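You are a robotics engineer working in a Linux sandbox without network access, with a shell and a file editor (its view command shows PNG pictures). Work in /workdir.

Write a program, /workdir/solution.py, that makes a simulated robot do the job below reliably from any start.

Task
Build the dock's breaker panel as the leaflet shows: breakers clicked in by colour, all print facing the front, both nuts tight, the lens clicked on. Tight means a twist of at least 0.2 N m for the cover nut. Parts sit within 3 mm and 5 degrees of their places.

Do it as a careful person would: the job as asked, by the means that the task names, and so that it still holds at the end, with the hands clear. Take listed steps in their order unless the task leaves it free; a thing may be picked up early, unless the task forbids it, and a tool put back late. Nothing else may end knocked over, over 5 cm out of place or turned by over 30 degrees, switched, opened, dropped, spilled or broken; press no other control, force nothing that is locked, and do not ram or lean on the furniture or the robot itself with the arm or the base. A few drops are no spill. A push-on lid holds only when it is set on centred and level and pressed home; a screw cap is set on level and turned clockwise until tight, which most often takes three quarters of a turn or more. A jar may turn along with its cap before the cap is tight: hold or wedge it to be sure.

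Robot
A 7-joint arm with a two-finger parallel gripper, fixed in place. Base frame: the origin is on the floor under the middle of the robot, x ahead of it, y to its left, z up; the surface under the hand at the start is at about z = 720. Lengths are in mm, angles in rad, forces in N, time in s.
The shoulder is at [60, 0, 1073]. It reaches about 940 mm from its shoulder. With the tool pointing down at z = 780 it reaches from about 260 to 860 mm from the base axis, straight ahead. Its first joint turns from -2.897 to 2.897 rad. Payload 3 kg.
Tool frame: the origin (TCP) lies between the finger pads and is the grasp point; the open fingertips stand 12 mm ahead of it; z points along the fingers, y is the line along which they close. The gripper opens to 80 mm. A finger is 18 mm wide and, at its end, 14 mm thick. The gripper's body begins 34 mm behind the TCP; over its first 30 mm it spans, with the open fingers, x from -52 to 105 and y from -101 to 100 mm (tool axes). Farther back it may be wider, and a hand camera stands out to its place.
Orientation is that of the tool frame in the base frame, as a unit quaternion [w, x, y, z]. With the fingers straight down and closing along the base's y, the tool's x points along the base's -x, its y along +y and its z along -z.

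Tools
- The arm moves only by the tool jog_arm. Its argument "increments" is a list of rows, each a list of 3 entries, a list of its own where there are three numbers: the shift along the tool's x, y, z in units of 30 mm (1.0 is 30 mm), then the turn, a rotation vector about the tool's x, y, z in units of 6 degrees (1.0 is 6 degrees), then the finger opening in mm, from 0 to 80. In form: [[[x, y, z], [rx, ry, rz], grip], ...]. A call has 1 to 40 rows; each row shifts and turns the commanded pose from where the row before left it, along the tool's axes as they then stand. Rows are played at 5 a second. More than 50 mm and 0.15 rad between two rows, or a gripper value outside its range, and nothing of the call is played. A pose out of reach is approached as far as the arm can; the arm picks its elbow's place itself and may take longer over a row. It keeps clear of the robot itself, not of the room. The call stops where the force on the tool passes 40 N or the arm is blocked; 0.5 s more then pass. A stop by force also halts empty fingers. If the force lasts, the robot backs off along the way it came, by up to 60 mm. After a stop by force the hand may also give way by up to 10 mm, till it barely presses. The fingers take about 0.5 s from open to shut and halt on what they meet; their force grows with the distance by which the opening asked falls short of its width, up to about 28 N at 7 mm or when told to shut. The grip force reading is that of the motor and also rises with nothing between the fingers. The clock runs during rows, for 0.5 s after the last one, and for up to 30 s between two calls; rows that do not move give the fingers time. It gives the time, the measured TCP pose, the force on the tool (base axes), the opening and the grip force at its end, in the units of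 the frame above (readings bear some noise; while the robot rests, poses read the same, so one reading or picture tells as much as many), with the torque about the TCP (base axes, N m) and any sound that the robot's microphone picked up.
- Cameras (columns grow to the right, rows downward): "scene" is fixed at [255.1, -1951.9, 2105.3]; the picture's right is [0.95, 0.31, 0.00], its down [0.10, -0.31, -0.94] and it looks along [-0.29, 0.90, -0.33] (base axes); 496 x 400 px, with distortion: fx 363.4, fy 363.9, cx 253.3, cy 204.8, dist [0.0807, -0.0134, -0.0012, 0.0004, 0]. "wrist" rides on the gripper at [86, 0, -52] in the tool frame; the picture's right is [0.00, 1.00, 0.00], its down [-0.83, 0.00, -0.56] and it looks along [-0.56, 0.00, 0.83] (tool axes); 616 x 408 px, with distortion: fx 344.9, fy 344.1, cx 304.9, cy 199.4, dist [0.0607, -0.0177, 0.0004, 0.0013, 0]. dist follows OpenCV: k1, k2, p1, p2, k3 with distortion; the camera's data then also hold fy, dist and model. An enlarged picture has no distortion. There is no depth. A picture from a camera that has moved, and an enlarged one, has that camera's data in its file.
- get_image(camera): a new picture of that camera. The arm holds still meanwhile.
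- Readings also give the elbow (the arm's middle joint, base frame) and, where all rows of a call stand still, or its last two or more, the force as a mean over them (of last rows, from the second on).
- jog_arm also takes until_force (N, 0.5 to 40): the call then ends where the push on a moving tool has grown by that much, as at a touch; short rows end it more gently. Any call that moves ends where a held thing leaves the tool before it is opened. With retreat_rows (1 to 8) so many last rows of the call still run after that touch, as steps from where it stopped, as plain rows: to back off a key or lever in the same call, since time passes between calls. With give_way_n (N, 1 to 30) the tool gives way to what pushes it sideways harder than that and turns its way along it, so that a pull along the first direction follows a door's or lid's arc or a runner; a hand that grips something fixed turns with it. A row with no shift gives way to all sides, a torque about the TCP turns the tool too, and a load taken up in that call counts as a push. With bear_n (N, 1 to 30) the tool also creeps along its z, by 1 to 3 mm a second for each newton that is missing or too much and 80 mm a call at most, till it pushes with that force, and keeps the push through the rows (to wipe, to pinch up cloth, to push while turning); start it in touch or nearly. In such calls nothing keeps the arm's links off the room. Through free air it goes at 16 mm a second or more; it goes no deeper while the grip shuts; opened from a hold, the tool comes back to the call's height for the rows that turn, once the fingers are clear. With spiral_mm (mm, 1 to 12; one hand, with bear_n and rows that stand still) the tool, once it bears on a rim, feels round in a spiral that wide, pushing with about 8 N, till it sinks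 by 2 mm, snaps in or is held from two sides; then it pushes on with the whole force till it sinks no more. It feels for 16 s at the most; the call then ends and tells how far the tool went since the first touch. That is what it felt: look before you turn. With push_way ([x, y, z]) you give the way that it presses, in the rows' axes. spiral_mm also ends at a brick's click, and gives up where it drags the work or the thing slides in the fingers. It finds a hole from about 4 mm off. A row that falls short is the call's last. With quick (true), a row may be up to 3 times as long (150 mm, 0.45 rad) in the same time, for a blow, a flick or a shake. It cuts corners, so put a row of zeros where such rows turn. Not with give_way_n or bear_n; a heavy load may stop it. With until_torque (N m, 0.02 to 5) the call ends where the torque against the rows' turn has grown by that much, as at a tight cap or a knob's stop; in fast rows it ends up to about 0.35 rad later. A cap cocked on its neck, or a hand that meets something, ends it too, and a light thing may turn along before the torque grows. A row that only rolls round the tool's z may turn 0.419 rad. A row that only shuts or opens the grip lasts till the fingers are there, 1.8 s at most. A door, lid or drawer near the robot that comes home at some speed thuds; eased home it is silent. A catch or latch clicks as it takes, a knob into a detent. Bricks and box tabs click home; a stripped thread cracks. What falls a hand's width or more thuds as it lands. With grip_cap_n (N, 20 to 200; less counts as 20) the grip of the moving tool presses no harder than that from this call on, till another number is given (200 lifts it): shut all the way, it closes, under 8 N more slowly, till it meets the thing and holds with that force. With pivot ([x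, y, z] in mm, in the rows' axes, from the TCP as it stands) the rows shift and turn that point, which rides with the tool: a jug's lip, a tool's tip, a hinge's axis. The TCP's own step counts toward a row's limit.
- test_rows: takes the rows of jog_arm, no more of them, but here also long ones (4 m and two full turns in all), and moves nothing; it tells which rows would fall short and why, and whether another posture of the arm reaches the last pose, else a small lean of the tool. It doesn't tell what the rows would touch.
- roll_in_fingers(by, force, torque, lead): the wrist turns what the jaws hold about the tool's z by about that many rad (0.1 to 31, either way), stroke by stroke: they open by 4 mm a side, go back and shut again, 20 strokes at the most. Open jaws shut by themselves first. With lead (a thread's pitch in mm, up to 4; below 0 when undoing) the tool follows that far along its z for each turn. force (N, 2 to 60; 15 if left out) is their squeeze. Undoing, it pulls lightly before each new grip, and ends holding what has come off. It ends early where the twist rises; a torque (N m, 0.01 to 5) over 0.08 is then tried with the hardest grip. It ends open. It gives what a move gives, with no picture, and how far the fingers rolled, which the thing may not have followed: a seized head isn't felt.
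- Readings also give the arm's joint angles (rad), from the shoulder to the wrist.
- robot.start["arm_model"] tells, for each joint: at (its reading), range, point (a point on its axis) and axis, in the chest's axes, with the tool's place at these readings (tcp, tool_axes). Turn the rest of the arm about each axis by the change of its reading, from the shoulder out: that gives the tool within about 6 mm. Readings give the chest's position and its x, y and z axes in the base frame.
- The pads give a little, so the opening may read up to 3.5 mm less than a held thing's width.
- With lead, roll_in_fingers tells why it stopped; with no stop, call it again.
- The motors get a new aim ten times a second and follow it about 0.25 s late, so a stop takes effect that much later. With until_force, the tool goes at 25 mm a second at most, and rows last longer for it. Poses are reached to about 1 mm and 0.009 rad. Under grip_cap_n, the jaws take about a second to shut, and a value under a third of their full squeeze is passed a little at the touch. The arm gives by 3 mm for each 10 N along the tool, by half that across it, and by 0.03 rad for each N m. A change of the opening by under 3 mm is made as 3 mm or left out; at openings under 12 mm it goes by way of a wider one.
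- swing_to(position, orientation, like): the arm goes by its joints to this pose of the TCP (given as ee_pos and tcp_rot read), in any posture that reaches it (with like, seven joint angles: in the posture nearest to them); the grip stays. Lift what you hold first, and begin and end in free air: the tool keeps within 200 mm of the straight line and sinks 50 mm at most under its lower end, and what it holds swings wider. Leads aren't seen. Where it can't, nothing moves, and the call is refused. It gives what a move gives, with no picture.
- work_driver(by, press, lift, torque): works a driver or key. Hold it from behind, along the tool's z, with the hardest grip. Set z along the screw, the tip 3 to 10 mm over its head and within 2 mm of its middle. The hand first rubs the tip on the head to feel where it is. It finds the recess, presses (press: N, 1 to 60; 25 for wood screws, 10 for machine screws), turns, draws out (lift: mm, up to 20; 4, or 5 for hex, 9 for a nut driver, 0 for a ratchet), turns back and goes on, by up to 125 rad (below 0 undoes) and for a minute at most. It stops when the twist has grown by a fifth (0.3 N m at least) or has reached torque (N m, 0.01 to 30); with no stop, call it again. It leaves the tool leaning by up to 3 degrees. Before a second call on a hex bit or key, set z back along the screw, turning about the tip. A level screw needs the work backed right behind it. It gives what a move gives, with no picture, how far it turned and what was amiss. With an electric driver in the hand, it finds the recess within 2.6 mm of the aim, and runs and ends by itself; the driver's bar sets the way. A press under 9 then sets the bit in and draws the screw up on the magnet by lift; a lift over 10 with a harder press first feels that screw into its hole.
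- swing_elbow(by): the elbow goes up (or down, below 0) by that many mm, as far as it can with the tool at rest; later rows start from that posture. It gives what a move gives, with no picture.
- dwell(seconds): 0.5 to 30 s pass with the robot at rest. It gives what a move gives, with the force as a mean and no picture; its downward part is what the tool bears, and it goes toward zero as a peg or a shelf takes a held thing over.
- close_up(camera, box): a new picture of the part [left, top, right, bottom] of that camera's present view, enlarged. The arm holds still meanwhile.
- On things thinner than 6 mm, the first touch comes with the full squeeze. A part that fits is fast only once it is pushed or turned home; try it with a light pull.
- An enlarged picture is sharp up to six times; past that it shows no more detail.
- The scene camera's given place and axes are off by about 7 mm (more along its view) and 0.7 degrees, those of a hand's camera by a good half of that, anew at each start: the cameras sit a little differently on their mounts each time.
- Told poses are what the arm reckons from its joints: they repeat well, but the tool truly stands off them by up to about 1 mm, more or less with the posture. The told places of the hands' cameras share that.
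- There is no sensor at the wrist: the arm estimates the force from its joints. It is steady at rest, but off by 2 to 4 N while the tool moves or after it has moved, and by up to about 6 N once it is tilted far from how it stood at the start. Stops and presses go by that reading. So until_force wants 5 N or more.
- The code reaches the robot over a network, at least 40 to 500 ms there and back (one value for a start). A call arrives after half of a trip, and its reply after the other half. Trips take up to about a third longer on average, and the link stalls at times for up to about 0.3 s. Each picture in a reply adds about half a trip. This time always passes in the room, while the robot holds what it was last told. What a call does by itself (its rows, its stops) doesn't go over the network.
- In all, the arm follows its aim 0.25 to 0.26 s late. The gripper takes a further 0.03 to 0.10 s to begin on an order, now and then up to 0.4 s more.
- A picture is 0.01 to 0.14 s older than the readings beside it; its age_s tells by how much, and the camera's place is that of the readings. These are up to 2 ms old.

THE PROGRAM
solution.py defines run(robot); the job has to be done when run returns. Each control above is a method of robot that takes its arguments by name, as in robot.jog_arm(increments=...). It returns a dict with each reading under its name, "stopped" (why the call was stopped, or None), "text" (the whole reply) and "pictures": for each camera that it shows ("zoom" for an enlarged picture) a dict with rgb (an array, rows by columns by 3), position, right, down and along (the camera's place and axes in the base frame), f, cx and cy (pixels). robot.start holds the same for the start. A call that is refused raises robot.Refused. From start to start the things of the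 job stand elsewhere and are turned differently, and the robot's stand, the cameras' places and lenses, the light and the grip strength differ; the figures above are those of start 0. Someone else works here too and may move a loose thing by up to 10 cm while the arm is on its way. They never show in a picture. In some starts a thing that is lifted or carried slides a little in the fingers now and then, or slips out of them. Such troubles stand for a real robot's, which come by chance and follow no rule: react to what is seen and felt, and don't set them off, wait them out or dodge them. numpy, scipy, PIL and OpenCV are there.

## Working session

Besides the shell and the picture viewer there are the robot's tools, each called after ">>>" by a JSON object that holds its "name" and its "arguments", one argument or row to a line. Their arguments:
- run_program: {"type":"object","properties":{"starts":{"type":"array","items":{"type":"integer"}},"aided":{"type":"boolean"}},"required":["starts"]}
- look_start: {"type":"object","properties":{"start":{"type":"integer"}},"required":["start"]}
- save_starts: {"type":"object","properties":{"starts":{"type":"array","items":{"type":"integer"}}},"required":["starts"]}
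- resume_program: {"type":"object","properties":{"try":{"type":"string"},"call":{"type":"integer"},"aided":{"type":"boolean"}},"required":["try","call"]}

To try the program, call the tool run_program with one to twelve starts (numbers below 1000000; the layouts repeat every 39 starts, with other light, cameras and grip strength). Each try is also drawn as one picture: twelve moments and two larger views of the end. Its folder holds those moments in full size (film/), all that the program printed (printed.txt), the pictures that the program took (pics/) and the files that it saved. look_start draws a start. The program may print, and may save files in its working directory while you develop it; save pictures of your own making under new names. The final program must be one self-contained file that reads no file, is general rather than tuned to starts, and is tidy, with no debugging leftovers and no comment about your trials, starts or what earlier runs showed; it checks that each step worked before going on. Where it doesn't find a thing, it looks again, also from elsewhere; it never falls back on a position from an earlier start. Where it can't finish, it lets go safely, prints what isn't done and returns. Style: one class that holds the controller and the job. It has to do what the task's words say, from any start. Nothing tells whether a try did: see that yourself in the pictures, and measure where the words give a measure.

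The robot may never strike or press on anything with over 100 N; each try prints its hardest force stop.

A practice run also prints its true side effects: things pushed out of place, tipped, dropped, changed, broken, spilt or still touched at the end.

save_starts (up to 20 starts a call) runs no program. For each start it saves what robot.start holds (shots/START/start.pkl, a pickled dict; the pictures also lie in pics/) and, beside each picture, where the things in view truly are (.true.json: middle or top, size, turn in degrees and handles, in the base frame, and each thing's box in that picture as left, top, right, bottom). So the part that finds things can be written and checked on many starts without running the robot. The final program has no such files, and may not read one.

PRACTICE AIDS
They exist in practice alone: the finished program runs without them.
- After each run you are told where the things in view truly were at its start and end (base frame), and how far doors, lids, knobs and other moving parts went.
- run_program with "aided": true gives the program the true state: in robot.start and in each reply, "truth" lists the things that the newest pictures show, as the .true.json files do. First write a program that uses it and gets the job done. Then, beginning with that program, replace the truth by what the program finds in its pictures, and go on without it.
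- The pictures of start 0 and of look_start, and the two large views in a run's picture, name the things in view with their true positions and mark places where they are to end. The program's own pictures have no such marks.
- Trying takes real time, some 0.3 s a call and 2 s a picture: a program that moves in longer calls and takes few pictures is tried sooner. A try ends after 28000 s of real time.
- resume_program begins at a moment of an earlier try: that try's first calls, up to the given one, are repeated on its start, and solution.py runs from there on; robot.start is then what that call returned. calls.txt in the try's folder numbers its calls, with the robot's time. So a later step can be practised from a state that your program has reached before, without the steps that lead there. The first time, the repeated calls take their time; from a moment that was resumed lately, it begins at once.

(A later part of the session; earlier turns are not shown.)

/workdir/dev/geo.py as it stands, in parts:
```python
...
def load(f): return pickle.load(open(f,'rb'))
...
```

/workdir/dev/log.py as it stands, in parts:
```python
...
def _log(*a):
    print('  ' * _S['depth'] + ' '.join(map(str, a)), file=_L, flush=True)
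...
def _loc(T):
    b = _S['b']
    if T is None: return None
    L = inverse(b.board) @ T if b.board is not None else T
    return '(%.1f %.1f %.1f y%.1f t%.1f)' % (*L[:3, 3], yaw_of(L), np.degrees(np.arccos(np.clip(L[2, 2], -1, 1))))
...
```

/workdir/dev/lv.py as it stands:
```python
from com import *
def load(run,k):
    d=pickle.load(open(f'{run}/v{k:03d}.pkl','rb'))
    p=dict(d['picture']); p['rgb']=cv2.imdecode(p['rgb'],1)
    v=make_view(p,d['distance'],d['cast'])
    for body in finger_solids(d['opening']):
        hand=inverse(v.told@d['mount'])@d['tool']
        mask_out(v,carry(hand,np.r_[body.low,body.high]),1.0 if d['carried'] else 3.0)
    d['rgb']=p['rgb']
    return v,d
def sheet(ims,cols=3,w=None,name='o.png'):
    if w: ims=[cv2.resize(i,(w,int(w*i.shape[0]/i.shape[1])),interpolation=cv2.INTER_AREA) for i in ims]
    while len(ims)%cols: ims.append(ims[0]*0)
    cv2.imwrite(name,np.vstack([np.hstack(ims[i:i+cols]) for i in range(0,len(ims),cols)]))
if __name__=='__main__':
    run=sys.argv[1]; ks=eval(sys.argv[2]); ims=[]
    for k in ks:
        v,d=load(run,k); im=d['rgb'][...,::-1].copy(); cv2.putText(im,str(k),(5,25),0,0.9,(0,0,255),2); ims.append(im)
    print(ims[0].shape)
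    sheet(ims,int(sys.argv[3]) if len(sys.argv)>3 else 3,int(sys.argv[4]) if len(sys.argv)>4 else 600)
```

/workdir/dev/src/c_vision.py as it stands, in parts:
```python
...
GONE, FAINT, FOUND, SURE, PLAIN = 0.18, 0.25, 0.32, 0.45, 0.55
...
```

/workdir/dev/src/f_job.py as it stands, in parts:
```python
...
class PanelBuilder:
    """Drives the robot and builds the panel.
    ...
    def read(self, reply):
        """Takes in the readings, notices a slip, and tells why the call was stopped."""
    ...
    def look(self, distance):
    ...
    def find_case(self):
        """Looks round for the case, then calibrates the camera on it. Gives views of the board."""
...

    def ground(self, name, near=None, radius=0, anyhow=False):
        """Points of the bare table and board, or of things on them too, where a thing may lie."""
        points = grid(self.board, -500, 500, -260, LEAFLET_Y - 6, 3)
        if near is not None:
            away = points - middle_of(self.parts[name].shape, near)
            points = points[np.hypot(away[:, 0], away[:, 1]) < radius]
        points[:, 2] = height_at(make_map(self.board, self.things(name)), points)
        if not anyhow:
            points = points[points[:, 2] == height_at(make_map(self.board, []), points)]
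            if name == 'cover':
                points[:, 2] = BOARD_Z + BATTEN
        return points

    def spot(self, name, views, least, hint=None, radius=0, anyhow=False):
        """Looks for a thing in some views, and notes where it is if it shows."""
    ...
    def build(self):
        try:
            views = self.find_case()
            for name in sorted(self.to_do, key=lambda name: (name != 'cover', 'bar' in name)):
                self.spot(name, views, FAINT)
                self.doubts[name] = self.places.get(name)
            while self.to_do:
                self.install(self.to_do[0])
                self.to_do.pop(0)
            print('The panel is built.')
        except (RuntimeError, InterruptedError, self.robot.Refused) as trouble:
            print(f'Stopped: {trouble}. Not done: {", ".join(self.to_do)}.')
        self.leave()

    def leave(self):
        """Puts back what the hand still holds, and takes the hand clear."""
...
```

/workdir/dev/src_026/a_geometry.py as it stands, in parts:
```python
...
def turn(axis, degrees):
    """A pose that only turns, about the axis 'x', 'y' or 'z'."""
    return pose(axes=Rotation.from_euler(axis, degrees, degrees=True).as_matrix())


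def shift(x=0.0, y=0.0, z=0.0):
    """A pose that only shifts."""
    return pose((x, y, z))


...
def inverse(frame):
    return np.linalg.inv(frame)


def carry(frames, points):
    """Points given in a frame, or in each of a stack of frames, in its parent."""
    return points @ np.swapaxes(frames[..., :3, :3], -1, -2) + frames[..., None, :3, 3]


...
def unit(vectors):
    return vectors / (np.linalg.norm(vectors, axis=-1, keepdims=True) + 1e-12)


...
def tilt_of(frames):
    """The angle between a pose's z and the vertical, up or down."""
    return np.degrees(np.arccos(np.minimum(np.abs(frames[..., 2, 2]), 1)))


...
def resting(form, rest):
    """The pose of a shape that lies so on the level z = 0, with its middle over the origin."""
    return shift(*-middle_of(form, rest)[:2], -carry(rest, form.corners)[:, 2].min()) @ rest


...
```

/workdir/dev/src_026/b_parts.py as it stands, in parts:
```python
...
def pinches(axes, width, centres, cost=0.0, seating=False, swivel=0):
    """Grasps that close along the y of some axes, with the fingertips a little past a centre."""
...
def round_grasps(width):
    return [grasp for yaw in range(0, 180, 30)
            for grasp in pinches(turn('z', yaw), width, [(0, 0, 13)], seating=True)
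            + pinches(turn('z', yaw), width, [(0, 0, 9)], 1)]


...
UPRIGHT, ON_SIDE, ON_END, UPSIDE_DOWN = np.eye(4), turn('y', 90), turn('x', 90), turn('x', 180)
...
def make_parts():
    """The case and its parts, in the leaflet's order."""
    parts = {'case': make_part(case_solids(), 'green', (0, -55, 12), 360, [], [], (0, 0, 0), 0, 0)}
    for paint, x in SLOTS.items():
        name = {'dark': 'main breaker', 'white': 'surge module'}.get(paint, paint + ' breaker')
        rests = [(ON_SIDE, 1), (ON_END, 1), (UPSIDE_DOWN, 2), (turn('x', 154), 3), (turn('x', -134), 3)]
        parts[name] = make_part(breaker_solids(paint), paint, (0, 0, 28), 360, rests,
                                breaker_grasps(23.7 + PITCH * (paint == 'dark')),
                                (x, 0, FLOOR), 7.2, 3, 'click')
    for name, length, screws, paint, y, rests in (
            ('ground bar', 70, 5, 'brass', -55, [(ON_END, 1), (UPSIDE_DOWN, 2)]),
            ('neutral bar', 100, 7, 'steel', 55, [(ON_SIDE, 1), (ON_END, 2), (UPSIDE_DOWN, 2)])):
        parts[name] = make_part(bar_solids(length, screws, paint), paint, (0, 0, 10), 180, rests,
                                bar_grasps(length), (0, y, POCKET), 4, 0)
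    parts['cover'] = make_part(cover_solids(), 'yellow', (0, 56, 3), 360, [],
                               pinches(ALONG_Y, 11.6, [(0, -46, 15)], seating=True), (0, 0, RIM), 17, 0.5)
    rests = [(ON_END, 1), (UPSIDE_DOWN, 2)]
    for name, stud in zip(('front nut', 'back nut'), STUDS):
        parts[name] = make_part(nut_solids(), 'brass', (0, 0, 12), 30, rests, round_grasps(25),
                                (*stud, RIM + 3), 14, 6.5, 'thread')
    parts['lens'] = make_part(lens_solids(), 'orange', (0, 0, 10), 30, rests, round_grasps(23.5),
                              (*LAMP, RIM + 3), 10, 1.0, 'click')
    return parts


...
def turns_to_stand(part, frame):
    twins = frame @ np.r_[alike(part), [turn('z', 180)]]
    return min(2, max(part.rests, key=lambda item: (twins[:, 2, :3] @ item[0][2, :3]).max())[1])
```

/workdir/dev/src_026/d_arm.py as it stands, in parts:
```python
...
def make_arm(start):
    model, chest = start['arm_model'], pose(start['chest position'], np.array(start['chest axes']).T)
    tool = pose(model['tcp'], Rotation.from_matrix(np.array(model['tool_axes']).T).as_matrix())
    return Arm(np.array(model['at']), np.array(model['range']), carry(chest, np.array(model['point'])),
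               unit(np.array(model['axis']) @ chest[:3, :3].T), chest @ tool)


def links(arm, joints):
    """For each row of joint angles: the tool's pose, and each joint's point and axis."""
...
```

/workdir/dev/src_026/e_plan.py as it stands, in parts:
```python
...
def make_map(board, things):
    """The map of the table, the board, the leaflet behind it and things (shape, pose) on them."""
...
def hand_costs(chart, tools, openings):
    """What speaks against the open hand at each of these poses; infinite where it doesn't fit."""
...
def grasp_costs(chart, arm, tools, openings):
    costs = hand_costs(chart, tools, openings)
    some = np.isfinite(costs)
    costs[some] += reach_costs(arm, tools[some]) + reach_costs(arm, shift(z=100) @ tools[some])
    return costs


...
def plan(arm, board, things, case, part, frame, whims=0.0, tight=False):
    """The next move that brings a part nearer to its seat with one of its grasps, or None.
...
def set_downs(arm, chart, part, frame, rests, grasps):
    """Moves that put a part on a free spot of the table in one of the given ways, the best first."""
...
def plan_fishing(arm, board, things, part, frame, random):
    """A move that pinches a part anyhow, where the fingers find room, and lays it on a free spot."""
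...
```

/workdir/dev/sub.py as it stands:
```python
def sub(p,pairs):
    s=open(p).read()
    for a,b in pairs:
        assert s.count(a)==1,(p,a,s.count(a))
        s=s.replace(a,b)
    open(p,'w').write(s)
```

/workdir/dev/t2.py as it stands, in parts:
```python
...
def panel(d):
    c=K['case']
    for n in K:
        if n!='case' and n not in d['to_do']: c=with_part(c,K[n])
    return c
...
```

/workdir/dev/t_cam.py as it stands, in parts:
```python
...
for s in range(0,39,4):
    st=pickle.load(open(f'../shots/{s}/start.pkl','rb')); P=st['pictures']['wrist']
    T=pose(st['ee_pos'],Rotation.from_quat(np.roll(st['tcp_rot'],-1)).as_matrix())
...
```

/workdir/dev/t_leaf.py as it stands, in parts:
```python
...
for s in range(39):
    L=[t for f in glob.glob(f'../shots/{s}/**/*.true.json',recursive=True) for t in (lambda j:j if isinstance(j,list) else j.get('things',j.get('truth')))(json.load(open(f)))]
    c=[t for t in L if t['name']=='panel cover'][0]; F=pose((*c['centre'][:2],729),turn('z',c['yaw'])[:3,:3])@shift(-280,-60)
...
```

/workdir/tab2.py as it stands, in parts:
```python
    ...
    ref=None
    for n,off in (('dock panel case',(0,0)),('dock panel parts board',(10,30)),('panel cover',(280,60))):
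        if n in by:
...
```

```bash
awk 'NR%8==0' /tmp/mem.txt | head -20; cd /workdir/runs; for s in 134 147 151; do echo == $s; tail -5 027_start$s/log.txt | grep -o "MB=.*"; grep -n 'left the tool\|!!! [^i]\|ANYHOW\|limit\|fish\|drag\|inspect False' 027_start$s/log.txt | cut -c1-170; done
```

```text
08:59:14 1695 384 383 383 381
09:01:54 1718 384 383 383 381
09:04:34 1676 384 383 382 372
09:07:14 1653 384 383 367 362
09:09:54 1785 454 410 383 376
09:12:34 1778 454 410 383 376
09:15:15 1819 454 446 383 376
09:17:55 1794 454 399 387 383
09:20:35 1808 454 406 399 383
09:23:15 1806 454 406 399 383
09:25:55 1807 454 406 399 383
09:28:35 1804 454 406 399 383
09:31:15 1458 454 406 399
09:33:56 1464 454 406 399
09:36:36 1454 454 406 399
09:39:16 1456 454 406 399
09:41:56 670 399
== 134
MB=615
78:    ! stopped in row 4: the held thing left the tool  (-339.5 6.1 66.0 y59.1 t179.8) op 0.0  
79:    !!! pick it slipped out of the fingers
88:    ! stopped in row 4: the held thing left the tool  (-339.8 5.4 62.7 y-120.7 t179.6) op 0.0  
89:    !!! pick it slipped out of the fingers
98:    ! stopped in row 3: the held thing left the tool  (-339.9 5.8 63.0 y59.2 t179.5) op 0.0  
99:    !!! pick it slipped out of the fingers
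154:      ! stopped in row 3: the force on the tool passed its limit at 40 N (the readings are from after the stop) snap (-24.8 0.6 51.3 y0.1 t179.7) op 33.3  
200:    ! stopped in row 3: the held thing left the tool  (-257.0 24.4 65.7 y0.2 t179.2) op 0.0  
201:    !!! pick it slipped out of the fingers
277:      !!! enter it has shifted in the fingers
279:  ! stopped in row 1: the held thing left the tool  (-0.7 -52.0 45.7 y90.1 t179.8) op 0.0  
283:      v85 locate ground bar ANYHOW 0.54 (0.7 -59.2 25.2 y-179.9 t118.6) moved 6.6 118
286:    -> next_move Move(w12 o76 seat=fish goal(320.0 -182.6 4.0 y180.0 t118.6))
287:  pick ground bar Move(w12 o76 seat=fish goal(320.0 -182.6 4.0 y180.0 t118.6)) t=713 cpu=156 MB=615
297:    -> next_move Move(w12 o24 seat=fish goal(324.3 -207.6 -2.9 y-150.2 t89.8))
298:  pick ground bar Move(w12 o24 seat=fish goal(324.3 -207.6 -2.9 y-150.2 t89.8)) t=785 cpu=161 MB=615
308:    -> next_move Move(w12 o24 seat=fish goal(398.8 -208.6 -2.9 y172.3 t89.7))
309:  pick ground bar Move(w12 o24 seat=fish goal(398.8 -208.6 -2.9 y172.3 t89.7)) t=827 cpu=166 MB=615
320:    -> next_move Move(w12 o22 seat=fish goal(397.1 -166.8 -2.9 y19.4 t89.7))
321:  pick ground bar Move(w12 o22 seat=fish goal(397.1 -166.8 -2.9 y19.4 t89.7)) t=867 cpu=170 MB=615
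332:    -> next_move Move(w12 o26 seat=fish goal(408.2 -197.1 -2.9 y-70.4 t89.7))
333:  pick ground bar Move(w12 o26 seat=fish goal(408.2 -197.1 -2.9 y-70.4 t89.7)) t=911 cpu=175 MB=615
343:    -> next_move Move(w12 o76 seat=fish goal(408.1 -203.2 -2.9 y-111.6 t89.9))
344:  pick ground bar Move(w12 o76 seat=fish goal(408.1 -203.2 -2.9 y-111.6 t89.9)) t=956 cpu=183 MB=615
355:    -> next_move Move(w12 o22 seat=fish goal(403.1 -191.9 -2.9 y-21.1 t90.0))
356:  pick ground bar Move(w12 o22 seat=fish goal(403.1 -191.9 -2.9 y-21.1 t90.0)) t=996 cpu=185 MB=615
367:    -> next_move Move(w12 o22 seat=fish goal(400.7 -208.7 -2.9 y-175.5 t90.1))
368:  pick ground bar Move(w12 o22 seat=fish goal(400.7 -208.7 -2.9 y-175.5 t90.1)) t=1033 cpu=191 MB=615
379:    -> next_move Move(w12 o24 seat=fish goal(407.9 -203.6 -3.0 y-114.3 t89.9))
380:  pick ground bar Move(w12 o24 seat=fish goal(407.9 -203.6 -3.0 y-114.3 t89.9)) t=1080 cpu=196 MB=615
382:    ! stopped in row 3: the held thing left the tool  (399.6 -201.3 90.9 y175.9 t177.9) op 0.0  
383:    !!! pick it slipped out of the fingers
389:    -> next_move Move(w12 o22 seat=fish goal(400.2 -166.3 -2.9 y-1.5 t89.5))
390:  pick ground bar Move(w12 o22 seat=fish goal(400.2 -166.3 -2.9 y-1.5 t89.5)) t=1109 cpu=204 MB=615
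401:    -> next_move Move(w12 o22 seat=fish goal(408.0 -171.5 -2.8 y-66.3 t90.3))
402:  pick ground bar Move(w12 o22 seat=fish goal(408.0 -171.5 -2.8 y-66.3 t90.3)) t=1159 cpu=209 MB=615
404:    ! stopped in row 3: the held thing left the tool  (412.4 -178.4 89.1 y-8.1 t176.3) op 0.0  
405:    !!! pick it slipped out of the fingers
== 147
MB=631
80:    !!! pick the fingers met something
155:    ! the held thing left the tool  (27.5 0.5 127.3 y179.9 t179.9) op 0.0  
160:      v55 locate yellow breaker ANYHOW 0.56 (66.6 -39.1 10.0 y-120.8 t33.5) moved 90.0 123
163:    -> next_move Move(w12 o60 seat=fish goal(9.2 -165.1 -3.4 y-135.8 t33.5))
164:  pick yellow breaker Move(w12 o60 seat=fish goal(9.2 -165.1 -3.4 y-135.8 t33.5)) t=338 cpu=136 MB=631
177:    ! stopped in row 3: the held thing left the tool  (-19.8 -199.0 92.4 y47.2 t125.2) op 0.0  
178:    !!! pick it slipped out of the fingers
195:    !!! pick things have been moved
266:      ! stopped in row 5: the held thing left the tool  (78.0 2.2 81.4 y0.1 t179.9) op 0.0  
267:      !!! approach it slipped out of the fingers
272:      v85 locate green breaker ANYHOW 0.59 (76.8 2.3 18.2 y-0.1 t59.3) moved 16.5 59
329:    ! the held thing left the tool  (-128.2 103.4 94.9 y-0.3 t165.6) op 0.0  
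336:    -> next_move Move(w12 o24 seat=fish goal(-311.5 -198.0 -2.5 y-76.7 t89.8))
337:  pick neutral bar Move(w12 o24 seat=fish goal(-311.5 -198.0 -2.5 y-76.7 t89.8)) t=843 cpu=212 MB=631
== 151
MB=615
99:    !!! pick the fingers met something
125:    ! the held thing left the tool  (47.0 -19.4 126.9 y-173.5 t179.7) op 0.0  
130:      v50 locate surge module ANYHOW 0.58 (65.4 -35.0 19.4 y-1.0 t72.6) moved 65.6 74
133:    -> next_move Move(w12 o50 seat=fish goal(173.0 -159.6 5.0 y13.9 t72.6))
134:  pick surge module Move(w12 o50 seat=fish goal(173.0 -159.6 5.0 y13.9 t72.6)) t=290 cpu=128 MB=610
136:    ! stopped in row 3: the held thing left the tool  (44.6 -39.2 113.8 y-52.8 t178.0) op 0.0  
137:    !!! pick it slipped out of the fingers
141:      v55 locate surge module ANYHOW 0.59 (54.5 -29.3 24.0 y-0.6 t89.3) moved 76.8 54
156:    ! the held thing left the tool  (375.3 -179.0 107.3 y15.7 t134.7) op 0.0  
157:    !!! set_down it slipped out of the fingers
183:      ! stopped in row 4: the force on the tool passed its limit at 40 N (the readings are from after the stop) snap (-25.8 -0.1 51.5 y179.8 t179.8) op 33.1  
193:    ! stopped in row 4: the held thing left the tool  (-334.0 -68.9 65.0 y-0.2 t179.5) op 0.0  
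194:    !!! pick it slipped out of the fingers
235:      ! stopped in row 7: the held thing left the tool  (26.7 0.7 67.3 y-179.9 t179.9) op 0.0  
236:      !!! approach it slipped out of the fingers
241:      v81 locate yellow breaker ANYHOW 0.53 (26.2 0.2 6.0 y0.5 t1.7) moved 14.7 2
268:    ! the held thing left the tool thud (-238.9 -74.4 112.9 y164.9 t130.4) op 0.0  
269:    !!! set_down it slipped out of the fingers
```

```bash
cd /workdir/runs; sed -n '146,158p;268,296p' 027_start134/log.txt | cut -c1-170; sed -n '176,185p' 027_start151/log.txt | cut -c1-170; sed -n '330,375p' 027_start147/log.txt | grep "next_move M\|locate" | cut -c1-170; grep -c "enter False" 0[12]*/log.txt | grep -v ":0"
```

```text
      v53 held 0.67 [-0.32  0.41 -0.02  0.02 -0.02  0.02]
      v53 case 0.63 (-0.1 0.1 -0.2 y-0.0 t0.0) True
      -> approach True
    enter (-89.3 -640.5 -724.6 y90.1 t0.0) t=378 cpu=93 MB=406
      v54 held 0.73 [ 0.12  0.15  0.16 -0.01 -0.01  0.02]
      v54 case 0.70 (-0.1 0.1 -0.0 y-0.0 t0.0) True
      ! stopped in row 4: touch  (-24.9 0.4 57.2 y0.1 t179.6) op 33.0  
        over [ 0.57 -0.15  3.57 -0.06  0.07  0.07]
      ! stopped in row 3: the force on the tool passed its limit at 40 N (the readings are from after the stop) snap (-24.8 0.6 51.3 y0.1 t179.7) op 33.3  
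      -> enter True
  release t=388 cpu=93 MB=406
  v55 case 0.67 (0.2 0.3 -0.0 y-0.1 t0.0) True
    off seat [ 0.52 -0.18  0.97 -0.29  0.05  0.29] lift 1.1 0.62
  pick ground bar Move(w70 o80 seat=seat goal(-0.2 -53.3 12.0 y-0.0 t0.0)) t=663 cpu=114 MB=406
    v79 locate ground bar 0.70 (-66.3 160.6 0.4 y-149.8 t0.7) moved 0.7 0
  insert (-34.3 -615.1 -717.0 y90.1 t0.0) t=678 cpu=114 MB=406
    approach (-34.3 -615.1 -717.0 y90.1 t0.0) 1.5 t=684 cpu=114 MB=406
      v80 held 0.55 [-0.98  0.31  0.22  0.03 -0.   -0.05]
      v80 case 0.61 (-0.0 1.6 -0.1 y0.0 t0.0) True
      -> approach True
    enter (-34.3 -615.1 -717.0 y90.1 t0.0) t=689 cpu=114 MB=406
      v81 held 0.28 [ 7.68 -0.32 -1.96  0.02  1.25 -0.01]
      !!! enter it has shifted in the fingers
    !!! insert it has shifted in the fingers
  ! stopped in row 1: the held thing left the tool  (-0.7 -52.0 45.7 y90.1 t179.8) op 0.0  
  search ground bar t=694 cpu=115 MB=406
    inspect ground bar (-0.4 -52.9 23.5 y0.1 t0.2) 0.405 t=694 cpu=115 MB=406
      v83 locate ground bar 0.21 (19.7 -99.7 0.1 y179.5 t0.4) moved 56.1 1
      v85 locate ground bar ANYHOW 0.54 (0.7 -59.2 25.2 y-179.9 t118.6) moved 6.6 118
      -> inspect True
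  next_move ground bar 2 t=713 cpu=155 MB=615
    -> next_move Move(w12 o76 seat=fish goal(320.0 -182.6 4.0 y180.0 t118.6))
  pick ground bar Move(w12 o76 seat=fish goal(320.0 -182.6 4.0 y180.0 t118.6)) t=713 cpu=156 MB=615
    v86 locate ground bar 0.67 (0.6 -59.0 24.9 y0.5 t118.4) moved 0.4 0
  set_down (320.0 -182.6 4.0 y180.0 t118.6) t=762 cpu=156 MB=615
    v87 held 0.72 [-0.03 -0.04  0.25 -0.15  0.    0.24]
    release t=773 cpu=157 MB=615
  search ground bar t=780 cpu=157 MB=615
    inspect ground bar (320.0 -182.6 4.0 y180.0 t118.6) 0.405 t=780 cpu=157 MB=615
      v89 locate ground bar 0.54 (319.7 -181.8 -2.7 y179.8 t89.8) moved 6.8 29
      -> inspect True
  next_move ground bar 2 t=785 cpu=160 MB=615
      v64 case 0.63 (-0.1 0.2 -0.2 y-0.0 t0.0) True
      -> approach True
    enter (-157.7 -683.5 -724.3 y45.0 t0.0) t=492 cpu=195 MB=615
      v65 held 0.56 [ 1.1   0.15 -1.42  0.04 -0.01 -0.1 ]
      v65 case 0.63 (-0.4 0.2 -0.0 y-0.1 t0.0) True
      ! stopped in row 3: touch  (-25.7 -0.5 57.6 y179.8 t179.9) op 33.1  
        over [-1.2   0.05  5.08 -0.12  0.2  -0.13]
      ! stopped in row 4: the force on the tool passed its limit at 40 N (the readings are from after the stop) snap (-25.8 -0.1 51.5 y179.8 t179.8) op 33.1  
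      -> enter True
  release t=501 cpu=195 MB=615
      v99 locate neutral bar 0.46 (-184.5 119.1 5.6 y178.2 t89.8) moved 90.3 90
    -> next_move Move(w12 o24 seat=fish goal(-311.5 -198.0 -2.5 y-76.7 t89.8))
    v100 locate neutral bar 0.57 (-184.2 119.1 5.8 y177.9 t89.7) moved 0.4 0
      v103 locate neutral bar 0.59 (-314.0 -199.6 -1.9 y-83.0 t90.0) moved 3.0 6
    -> next_move Move(w16 o27 seat=rest goal(-395.6 -167.5 41.0 y-120.0 t90.0))
    v104 locate neutral bar 0.55 (-313.6 -199.4 -2.1 y-83.5 t90.0) moved 0.5 1
    -> next_move Move(w12 o35 seat=rest goal(-400.0 -175.0 -9.0 y-60.0 t0.0))
    v106 locate neutral bar 0.68 (-396.4 -166.8 41.0 y-142.3 t89.9) moved 1.0 0
    -> next_move Move(w12 o23 seat=seat goal(-0.5 56.5 12.0 y0.0 t0.0))
    v108 locate neutral bar 0.63 (-404.5 -169.2 -8.3 y120.1 t0.1) moved 7.4 0
023_start100/log.txt:12
023_start102/log.txt:4
023_start104/log.txt:4
```

```bash
cd /workdir/dev; cat > q4.py <<'E'
from t2 import *
st=pickle.load(open('../shots/17/start.pkl','rb')); arm=make_arm(st)
v,d=load('../runs/027_start134',90); n='ground bar'; part=K[n]; B=d['board']; P=d['places']; F=P[n]
things=[((panel(d) if m=='case' else K[m]).shape,P[m]) for m in P if m!=n]
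print(vec(inverse(B)@F),turns_to_stand(part,F))
for rest in (ON_END,UPRIGHT,ON_SIDE,UPSIDE_DOWN):
  F=B@shift(0,-200,-9)@resting(part.shape,rest)
  chart=make_map(B,things+[(part.shape,F)]); G=part.grasps
  c=hand_costs(chart,F@G.picks,G.openings); ok=np.isfinite(c)
  for w in np.unique(G.widths):
    T=(F@G.picks)[ok&(G.widths==w)]; print(w,len(T),sorted(set(np.round(tilt_of(T)*np.sign(T[:,2,0]+1e-9)).astype(int).tolist())))
  print()
E
python3 q4.py; diff <(grep -A14 "def bar_grasps" src_018/b_parts.py) <(grep -A14 "def bar_grasps" src/b_parts.py); grep -n "ground bar" src_018/b_parts.py src_023/b_parts.py
```

```text
[ 319.67 -181.82   -2.7    -0.42 -127.01 -127.47] 1
12 0 []
16 108 [-30, -25, -20, -15, -10, -5, 0, 5, 10, 15, 20, 25, 30]
70 29 [-30, -25, -20, -15, -10, -5, 0, 5, 10, 15, 20, 25, 30]

12 490 [-35, -30, -25, -20, -15, -10, -5, 0, 5, 10, 15, 20, 25, 30, 35, 40, 45]
16 0 []
70 127 [-35, -30, -25, -20, -15, -10, -5, 0, 5, 10, 15, 20, 25, 30, 35, 40, 45]

12 363 [-60, -55, -50, -45, -40, -35, -30, -25, -20, -15, -10, -5, 0, 5, 10, 15, 20, 25, 30, 35, 40, 45, 50, 55, 57, 60]
16 330 [-60, -55, -50, -45, -40, -35, -30, -25, -20, -15, -10, -5, 0, 5, 10, 15, 20, 25, 30, 35, 40, 45, 50, 55, 60]
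70 0 []

12 228 [-35, -30, -25, -20, -15, -10, -5, 0, 5, 10, 15, 20, 25, 30, 35, 40, 45, 50]
16 0 []
70 68 [-35, -30, -25, -20, -15, -10, -5, 0, 5, 10, 15, 20, 25, 30, 35, 40, 45, 50]

src_018/b_parts.py:153:            ('ground bar', 70, 5, 'brass', -55, [(ON_END, 1), (UPSIDE_DOWN, 2)]),
src_023/b_parts.py:154:            ('ground bar', 70, 5, 'brass', -55, [(ON_END, 1), (UPSIDE_DOWN, 2)]),
```

```bash
cd /workdir/dev; python3 - <<'E'
from sub import sub
sub('src/b_parts.py',[("""    for name, length, screws, paint, y, rests in (
            ('ground bar', 70, 5, 'brass', -55, [(ON_END, 1), (UPSIDE_DOWN, 2)]),
            ('neutral bar', 100, 7, 'steel', 55, [(ON_SIDE, 1), (ON_END, 2), (UPSIDE_DOWN, 2)])):
""","""    rests = [(ON_SIDE, 1), (ON_END, 2), (UPSIDE_DOWN, 2)]
    for name, length, screws, paint, y in (('ground bar', 70, 5, 'brass', -55),
                                           ('neutral bar', 100, 7, 'steel', 55)):
""")])
E
cat > t_all.py <<'E'
from t2 import *
import json
rng=np.random.default_rng(int(sys.argv[2]))
for s in eval(sys.argv[1]):
    st=pickle.load(open(f'../shots/{s}/start.pkl','rb')); arm=make_arm(st)
    L=[t for f in glob.glob(f'../shots/{s}/**/*.true.json',recursive=True) for t in (lambda j:j if isinstance(j,list) else j.get('things',j.get('truth')))(json.load(open(f)))]
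    c=[t for t in L if t['name']=='panel cover'][0]; B=shift(*c['centre'][:2],729)@turn('z',c['yaw'])@shift(-280,-60)
    for n in (sys.argv[3].split(',') if len(sys.argv)>3 else ['main breaker','surge module','green breaker','ground bar','neutral bar','back nut','lens']):
        names=list(K); C=panel(dict(to_do=names[names.index(n):])); things=[(C.shape,B)]+[(K['cover'].shape,B@shift(280,60,10))]*(names.index(n)<names.index('cover')); part=K[n]
        for r,(rest,_) in enumerate(part.rests[1:]):
            F=B@shift(rng.uniform(-330,-190),rng.uniform(-80,100))@turn('z',rng.uniform(0,360))@resting(part.shape,rest@turn('z',rng.choice([0,180]))); out=[]; t0=time.time()
            for k in range(7):
                mv=plan(arm,B,things,B,part,F) or plan(arm,B,things,B,part,F,tight=True) or plan_fishing(arm,B,things,part,F,rng)
                if not mv: out.append('NONE'); break
                out.append(f"{mv.kind} w{mv.width:.0f} {tilt_of(F@mv.pick):.0f}>{tilt_of(mv.goal@mv.hold):.0f}"); F=mv.goal
                if mv.kind=='seat': break
            print('' if mv and mv.kind=='seat' else 'FAIL',s,n,r,', '.join(out),'%.0fs'%(time.time()-t0),flush=True)
E
(OMP_NUM_THREADS=1 python3 t_all.py "[30]" 1 > a.txt 2>&1 &) ; OMP_NUM_THREADS=1 timeout 560 python3 t_all.py "[17]" 0; sleep 15; cat a.txt
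```

```text
 17 main breaker 0 rest w54 60>30, seat w33 0>0 2s
 17 main breaker 1 rest w49 40>50, seat w33 0>0 2s
 17 main breaker 2 rest w54 60>30, rest w54 55>35, seat w33 0>0 7s
 17 main breaker 3 rest w49 9>55, rest w49 35>55, seat w33 0>0 4s
 17 main breaker 4 rest w49 44>0, rest w49 55>35, seat w33 0>0 5s
 17 surge module 0 rest w54 50>40, seat w33 0>0 2s
 17 surge module 1 rest w24 40>50, seat w33 0>0 2s
 17 surge module 2 rest w54 55>35, rest w54 50>40, seat w33 0>0 6s
 17 surge module 3 rest w24 59>5, rest w24 60>30, seat w33 0>0 5s
 17 surge module 4 rest w24 4>40, rest w24 60>30, seat w33 0>0 5s
 17 green breaker 0 rest w54 55>35, seat w33 0>0 2s
 17 green breaker 1 rest w24 60>30, seat w33 0>0 2s
 17 green breaker 2 rest w54 55>35, rest w54 50>40, seat w33 0>0 7s
 17 green breaker 3 rest w24 9>55, rest w24 35>55, seat w33 0>0 5s
 17 green breaker 4 rest w24 39>5, rest w24 60>30, seat w33 0>0 5s
 17 ground bar 0 rest w12 55>35, seat w12 0>0 2s
 17 ground bar 1 rest w16 30>60, rest w12 57>35, seat w12 0>0 4s
 17 ground bar 2 rest w12 50>40, rest w12 55>35, seat w12 0>0 5s
 17 neutral bar 0 rest w12 55>35, seat w12 0>0 2s
 17 neutral bar 1 rest w16 30>60, rest w12 60>30, seat w12 0>0 3s
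 17 neutral bar 2 rest w12 50>40, rest w12 57>35, seat w12 0>0 4s
 17 back nut 0 rest w25 55>35, seat w25 0>0 2s
 17 back nut 1 rest w25 0>0, rest w25 35>55, rest w25 55>35, seat w25 0>0 10s
FAIL 17 lens 0 fish w12 2>2, fish w12 11>11, fish w12 11>11, fish w12 6>6, fish w12 8>8, fish w12 3>3, fish w12 7>7 13s
FAIL 17 lens 1 fish w12 1>1, fish w12 4>4, fish w12 7>7, fish w12 8>8, fish w12 0>0, fish w12 9>9, fish w12 8>8 22s
 30 main breaker 0 rest w54 0>0, rest w54 55>35, seat w33 0>0 7s
 30 main breaker 1 rest w49 60>30, seat w33 0>0 3s
 30 main breaker 2 rest w54 60>30, rest w54 60>30, seat w33 0>0 7s
 30 main breaker 3 rest w49 59>5, rest w49 60>30, seat w33 0>0 6s
 30 main breaker 4 rest w49 29>15, rest w49 55>35, seat w33 0>0 5s
 30 surge module 0 rest w54 55>35, seat w33 0>0 2s
 30 surge module 1 rest w24 60>30, seat w33 0>0 2s
 30 surge module 2 rest w24 55>35, rest w24 55>35, seat w33 0>0 6s
 30 surge module 3 rest w24 16>10, rest w54 55>35, rest w54 50>40, seat w33 0>0 15s
 30 surge module 4 rest w24 44>0, rest w24 60>30, seat w33 0>0 6s
 30 green breaker 0 rest w54 55>35, seat w33 0>0 2s
 30 green breaker 1 rest w24 55>35, seat w33 0>0 2s
 30 green breaker 2 rest w24 60>30, rest w24 60>30, seat w33 0>0 9s
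 30 green breaker 3 rest w24 59>5, rest w24 60>30, seat w33 0>0 6s
 30 green breaker 4 rest w24 39>5, rest w24 55>35, seat w33 0>0 6s
 30 ground bar 0 rest w12 60>30, seat w12 0>0 2s
 30 ground bar 1 rest w16 0>0, rest w16 30>60, rest w12 55>35, seat w12 0>0 9s
 30 ground bar 2 rest w12 55>35, rest w12 57>35, seat w12 0>0 5s
 30 neutral bar 0 rest w12 0>0, seat w12 60>30 2s
 30 neutral bar 1 rest w16 0>0, rest w16 30>60, rest w12 55>35, seat w12 0>0 8s
 30 neutral bar 2 rest w12 45>45, rest w12 55>35, seat w12 0>0 5s
 30 back nut 0 rest w25 55>35, seat w25 0>0 2s
 30 back nut 1 rest w25 35>55, rest w25 55>35, seat w25 0>0 6s
FAIL 30 lens 0 fish w12 7>7, fish w12 2>2, fish w12 2>2, fish w12 3>3, fish w12 3>3, fish w12 4>4, fish w12 4>4 15s
```

```bash
cd /workdir/dev; cat > q4.py <<'E'
from t2 import *
v,d=load('../runs/027_start134',90); B=d['board']
for n in ('lens','back nut'):
 part=K[n]
 for rest in (ON_END,UPRIGHT,UPSIDE_DOWN):
  F=B@shift(0,-200,-9)@resting(part.shape,rest)
  chart=make_map(B,[(part.shape,F)]); G=part.grasps
  c=hand_costs(chart,F@G.picks,G.openings); ok=np.isfinite(c)&(np.abs(G.picks[:,1,1])>.99)
  pad=np.round(G.costs,2)
  for w in np.unique(pad):
    T=(F@G.picks)[ok&(pad==w)]; a=np.round(tilt_of(T)*np.sign(T[:,2,0]+1e-9)); print(n,w,len(T),a.min(initial=0),a.max(initial=0))
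  print()
E
python3 q4.py
```

```text
lens 0.45 0 0.0 0.0
lens 0.75 0 0.0 0.0
lens 1.05 0 0.0 0.0
lens 1.45 0 0.0 0.0
lens 1.9 0 0.0 0.0
lens 2.35 0 0.0 0.0
lens 2.8 0 0.0 0.0

lens 0.45 14 -15.0 15.0
lens 0.75 30 -35.0 35.0
lens 1.05 30 -35.0 35.0
lens 1.45 0 0.0 0.0
lens 1.9 6 -5.0 5.0
lens 2.35 26 -30.0 30.0
lens 2.8 36 -35.0 50.0

lens 0.45 0 0.0 0.0
lens 0.75 0 0.0 0.0
lens 1.05 0 0.0 0.0
lens 1.45 0 0.0 0.0
lens 1.9 2 0.0 0.0
lens 2.35 18 -20.0 20.0
lens 2.8 34 -35.0 45.0

back nut 0.45 0 0.0 0.0
back nut 0.75 0 0.0 0.0
back nut 1.05 0 0.0 0.0
back nut 1.45 0 0.0 0.0
back nut 1.9 0 0.0 0.0
back nut 2.35 0 0.0 0.0
back nut 2.8 0 0.0 0.0

back nut 0.45 14 -15.0 15.0
back nut 0.75 30 -35.0 35.0
back nut 1.05 30 -35.0 35.0
back nut 1.45 0 0.0 0.0
back nut 1.9 6 -5.0 5.0
back nut 2.35 26 -30.0 30.0
back nut 2.8 36 -35.0 50.0

back nut 0.45 0 0.0 0.0
back nut 0.75 0 0.0 0.0
back nut 1.05 0 0.0 0.0
back nut 1.45 0 0.0 0.0
back nut 1.9 0 0.0 0.0
back nut 2.35 14 -15.0 15.0
back nut 2.8 30 -35.0 35.0
```

```bash
cd /workdir/dev; sed -i 's/G.picks\[:,1,1\]/G.picks[:,0,1]/; s/(ON_END,UPRIGHT,UPSIDE_DOWN)/(ON_END,)/' q4.py; python3 q4.py; cat > q5.py <<'E'
from t2 import *
st=pickle.load(open('../shots/17/start.pkl','rb')); arm=make_arm(st)
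v,d=load('../runs/027_start134',90); B=d['board']; part=K['lens']; things=[(K['case'].shape,B)]
for yaw in range(0,360,60):
  F=B@shift(-250,-20,0)@turn('z',yaw)@resting(part.shape,ON_END)
  chart=make_map(B,things+[(part.shape,F)]); G=part.grasps
  c=G.costs+grasp_costs(chart,arm,F@G.picks,G.openings)
  print(yaw,np.isfinite(c).sum(),[len(set_downs(arm,make_map(B,things),part,F,[r],G._replace(costs=c))) for r in (UPRIGHT,ON_END)])
E
python3 q5.py
```

```text
lens 0.45 0 0.0 0.0
lens 0.75 0 0.0 0.0
lens 1.05 0 0.0 0.0
lens 1.45 6 -5.0 5.0
lens 1.9 29 -35.0 35.0
lens 2.35 35 -35.0 50.0
lens 2.8 35 -35.0 50.0

back nut 0.45 0 0.0 0.0
back nut 0.75 0 0.0 0.0
back nut 1.05 0 0.0 0.0
back nut 1.45 10 -10.0 10.0
back nut 1.9 35 -35.0 50.0
back nut 2.35 35 -35.0 50.0
back nut 2.8 36 -35.0 55.0

0 74 [0, 12]
60 71 [0, 12]
120 92 [0, 12]
180 74 [0, 12]
240 71 [0, 12]
300 92 [0, 12]
```

```bash
cd /workdir/runs; for f in 023*/log.txt; do grep -A9 "DROP.*\(nut\|lens\)" $f | grep "DROP\|locate" | cut -c1-110; done; echo; for f in 01[0-9]*/log.txt 02[4-7]*/log.txt; do grep -A5 "left the tool" $f | grep "locate.*\(nut\|lens\)" | cut -c1-110; done
```

```text
    DROP front nut f=0.24 (186.6 -39.5 83.8 y56.8 t0.2)
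      v149 locate front nut 0.62 (173.1 -40.7 0.1 y55.4 t0.1) 
    v150 locate front nut 0.60 (172.9 -40.6 0.2 y57.2 t0.1) moved 0.3 2
    DROP back nut f=0.82 (151.0 42.3 95.6 y13.2 t1.0)
      v161 locate back nut 0.33 (253.3 134.7 0.1 y64.2 t0.1) 
      v161 locate back nut 0.22 (225.3 185.2 -4.3 y42.4 t1.8) 
    v166 locate back nut 0.43 (334.6 43.1 -0.1 y57.1 t0.1) 
      v168 locate back nut 0.46 (334.1 42.2 2.9 y57.4 t0.3) moved 3.2 0
    DROP lens f=0.38 (105.1 -1.7 87.4 y41.3 t0.2)
      v225 locate lens 0.35 (88.2 178.9 9.2 y-90.4 t74.4) 
      v225 locate lens 0.39 (-82.1 -48.2 66.8 y-25.3 t90.0) 
    v230 locate lens 0.24 (223.2 130.8 1.5 y57.2 t0.1) 
    v230 locate lens 0.24 (223.2 130.8 1.5 y57.2 t0.1) 
    v230 locate lens 0.24 (223.2 130.8 1.5 y57.2 t0.1) 
    DROP front nut f=0.99 (-97.4 -52.1 99.2 y1.4 t0.4)
      v141 locate front nut 0.28 (-125.6 -69.9 12.1 y-90.0 t77.5) 
      v141 locate front nut 0.16 (-115.0 -41.5 49.6 y-89.9 t89.8) 
    v146 locate front nut 0.21 (317.7 183.1 -7.3 y44.0 t12.5) 
    v146 locate front nut 0.21 (317.7 183.1 -7.3 y44.0 t12.5) 
    DROP back nut f=0.66 (170.9 22.1 92.0 y15.5 t0.1)
      v175 locate back nut 0.29 (196.4 27.2 0.3 y48.7 t0.1) 
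      v175 locate back nut 0.24 (232.9 178.9 0.3 y47.5 t0.0) 
    v180 locate back nut 0.33 (196.3 27.6 -0.5 y52.9 t0.1) 
      v182 locate back nut 0.30 (197.8 27.7 0.5 y26.4 t0.0) moved 1.8 3
    DROP lens f=0.63 (46.2 33.3 92.4 y145.0 t1.5)
      v209 locate lens 0.31 (201.6 26.4 0.4 y80.9 t0.0) 
      v209 locate lens 0.22 (73.2 156.1 26.7 y-65.1 t166.1) 
    v214 locate lens 0.35 (197.4 29.4 0.9 y43.3 t0.2) 
      v216 locate lens 0.32 (198.3 28.5 1.1 y46.2 t0.1) moved 1.3 3
    DROP front nut f=0.36 (139.0 -35.0 87.6 y28.7 t0.4)
      v168 locate front nut 0.32 (96.4 132.1 -0.0 y29.0 t0.0) 
      v168 locate front nut 0.22 (110.7 70.5 35.9 y58.4 t0.0) 
    v173 locate front nut 0.25 (96.2 106.1 13.2 y0.5 t90.0) 
    v173 locate front nut 0.25 (96.2 106.1 13.2 y0.5 t90.0) 
    v173 locate front nut 0.25 (96.2 106.1 13.2 y0.5 t90.0) 
    DROP back nut f=0.78 (162.5 38.6 94.4 y16.7 t0.2)
      v202 locate back nut 0.49 (147.7 44.6 0.2 y50.8 t0.1) 
      v204 locate lens 0.73 (209.9 -67.5 0.3 y90.1 t0.1) moved 0.4 2
    DROP lens f=0.83 (165.1 -34.6 75.9 y76.7 t0.2)
      v253 locate lens 0.74 (299.3 -186.8 2.6 y-146.9 t90.0) 
    DROP back nut f=0.51 (189.2 3.0 89.7 y37.1 t0.3)
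      v190 locate back nut 0.21 (239.7 167.7 0.2 y69.0 t0.1) 
      v190 locate back nut 0.64 (181.7 6.6 13.1 y66.6 t0.2) 
    DROP lens f=0.40 (88.5 2.1 87.4 y60.3 t0.1)
      v199 locate lens 0.21 (104.4 173.7 -3.3 y53.2 t2.6) 
      v199 locate lens 0.50 (-94.8 -55.3 54.6 y72.0 t0.0) 
    DROP back nut f=0.58 (185.3 11.1 90.8 y19.0 t0.1)
      v161 locate back nut 0.25 (232.9 52.8 0.9 y47.8 t0.1) 
      v161 locate back nut 0.25 (216.4 181.1 14.5 y11.1 t94.8) 
    v166 locate back nut 0.29 (234.5 52.8 -0.1 y43.9 t0.1) 
      v168 locate back nut 0.24 (304.9 188.6 -8.8 y64.3 t0.0) moved 153.2 10
    DROP lens f=0.98 (-87.8 53.3 99.8 y1.5 t0.2)
      v212 locate lens 0.19 (-128.9 -81.7 11.9 y48.0 t90.1) 
      v212 locate lens 0.30 (-104.5 -56.0 55.9 y38.6 t0.0) 
    v217 locate lens 0.33 (226.5 53.9 13.5 y80.2 t90.1) 
      v219 locate lens 0.27 (232.2 54.8 -2.0 y130.2 t11.5) moved 16.5 82
```

```bash
cd /workdir/dev; python3 - <<'E'
from sub import sub
sub('src/b_parts.py',[("""    return [grasp for yaw in range(0, 180, 30)
            for grasp in pinches(turn('z', yaw), width, [(0, 0, 13)], seating=True)
            + pinches(turn('z', yaw), width, [(0, 0, 9)], 1)]
""","""    low = np.array([(0, 0, 9), (-1.5, 0, 8), (1.5, 0, 8)])
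    return [grasp for axes in (turn('z', yaw) for yaw in range(0, 180, 30))
            for grasp in pinches(axes, width, [(0, 0, 13)], seating=True)
            + pinches(axes, width, carry(axes, low), 1)]
""")])
sub('src/f_job.py',[("""            views = self.find_case()
            for name in sorted(self.to_do, key=lambda name: (name != 'cover', 'bar' in name)):
                self.spot(name, views, FAINT)
                self.doubts[name] = self.places.get(name)
""","""            self.find_parts(self.find_case())
"""),("""    def ground(self,""","""    def find_parts(self, views):
        \"\"\"Notes where the parts seem to be, the easiest first; each then needs a closer look.\"\"\"
        for name in sorted(self.to_do, key=lambda name: (name != 'cover', 'bar' in name)):
            self.spot(name, views, FAINT)
            self.doubts[name] = self.places.get(name)

    def ground(self,""")])
E
OMP_NUM_THREADS=1 python3 t_all.py "[17,30]" 0 "back nut,lens"
cat > drop2.py <<'E'

# ---- stress harness: cover, nuts and lens only
_R = dict(rng=np.random.default_rng(), n={})
_N = {'cover': 1, 'front nut': 2, 'back nut': 2, 'lens': 3}
_sw = PanelBuilder.swing
def _sw2(self, target, joints):
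    r = _R['rng']
    if self.load and _R.get('on') and _R['n'].get(self.load.name, 0) < _N[self.load.name]:
        _R['n'][self.load.name] = _R['n'].get(self.load.name, 0) + 1; f = np.clip(r.uniform(-.1, 1.2), 0.01, 1); last = np.array(joints); first = np.array(self.reply['joint angles'])
        _sw(self, links(self.arm, (first + f * (last - first))[None])[0][0], first + f * (last - first))
        d = unit(self.tool[:3, :3].T @ ((target[:3, 3] - self.tool[:3, 3]) * (1, 1, 0))) * r.uniform(0, .6) * (f < .9)
        _log('DROP', self.load.name, 'f=%.2f' % f, _loc(self.tool @ self.load.held)); w = min(80, self.load.width + 6)
        self.robot.jog_arm(increments=[[list(d), [0, 0, 0], 0], [list(d), [0, 0, 0], w], [list(d), [0, 0, 0], w], [list(d), [0, 0, 0], w]])
        self.robot.jog_arm(increments=[[[0, 0, 0], [0, 0, 0], w]] * 3)
        self.read(self.robot.jog_arm(increments=[[[0, 0, 0], [0, 0, 0], 0]]))
    return _sw(self, target, joints)
PanelBuilder.swing = _sw2
_ins = PanelBuilder.insert
def _ins2(self, seat):
    _R['on'] = True
    try: _ins(self, seat)
    finally: _R['on'] = False
PanelBuilder.insert = _ins2
def _tight(self, name):
    self.snapped = True; self.parts[name] = self.parts[name]._replace(seat=self.parts[name].seat @ shift(z=6))
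PanelBuilder.tighten = _tight
_inst = PanelBuilder.install
def _inst2(self, name):
    if name not in _N:
        self.doubts.pop(name, None); return
    try: _inst(self, name)
    except RuntimeError as e: print('FAILED', name, e); self.leave()
PanelBuilder.install = _inst2
_nm = PanelBuilder.next_move
def _nm2(self, name, whim):
    if whim > 7: raise RuntimeError('too many mishaps')
    return _nm(self, name, whim)
PanelBuilder.next_move = _nm2
E
./mk.sh log.py drop2.py
```

```text
 17 back nut 0 rest w25 0>0, rest w25 55>35, seat w25 0>0 7s
 17 back nut 1 rest w25 35>55, rest w25 55>35, seat w25 0>0 6s
 17 lens 0 rest w24 55>35, seat w24 0>0 2s
 17 lens 1 rest w24 0>0, rest w24 35>55, rest w24 55>35, seat w24 0>0 10s
 30 back nut 0 rest w25 55>35, seat w25 0>0 2s
 30 back nut 1 rest w25 0>0, rest w25 35>55, rest w25 55>35, seat w25 0>0 12s
 30 lens 0 rest w24 0>0, rest w24 55>35, seat w24 0>0 5s
 30 lens 1 rest w24 0>0, rest w24 35>55, rest w24 55>35, seat w24 0>0 12s
```

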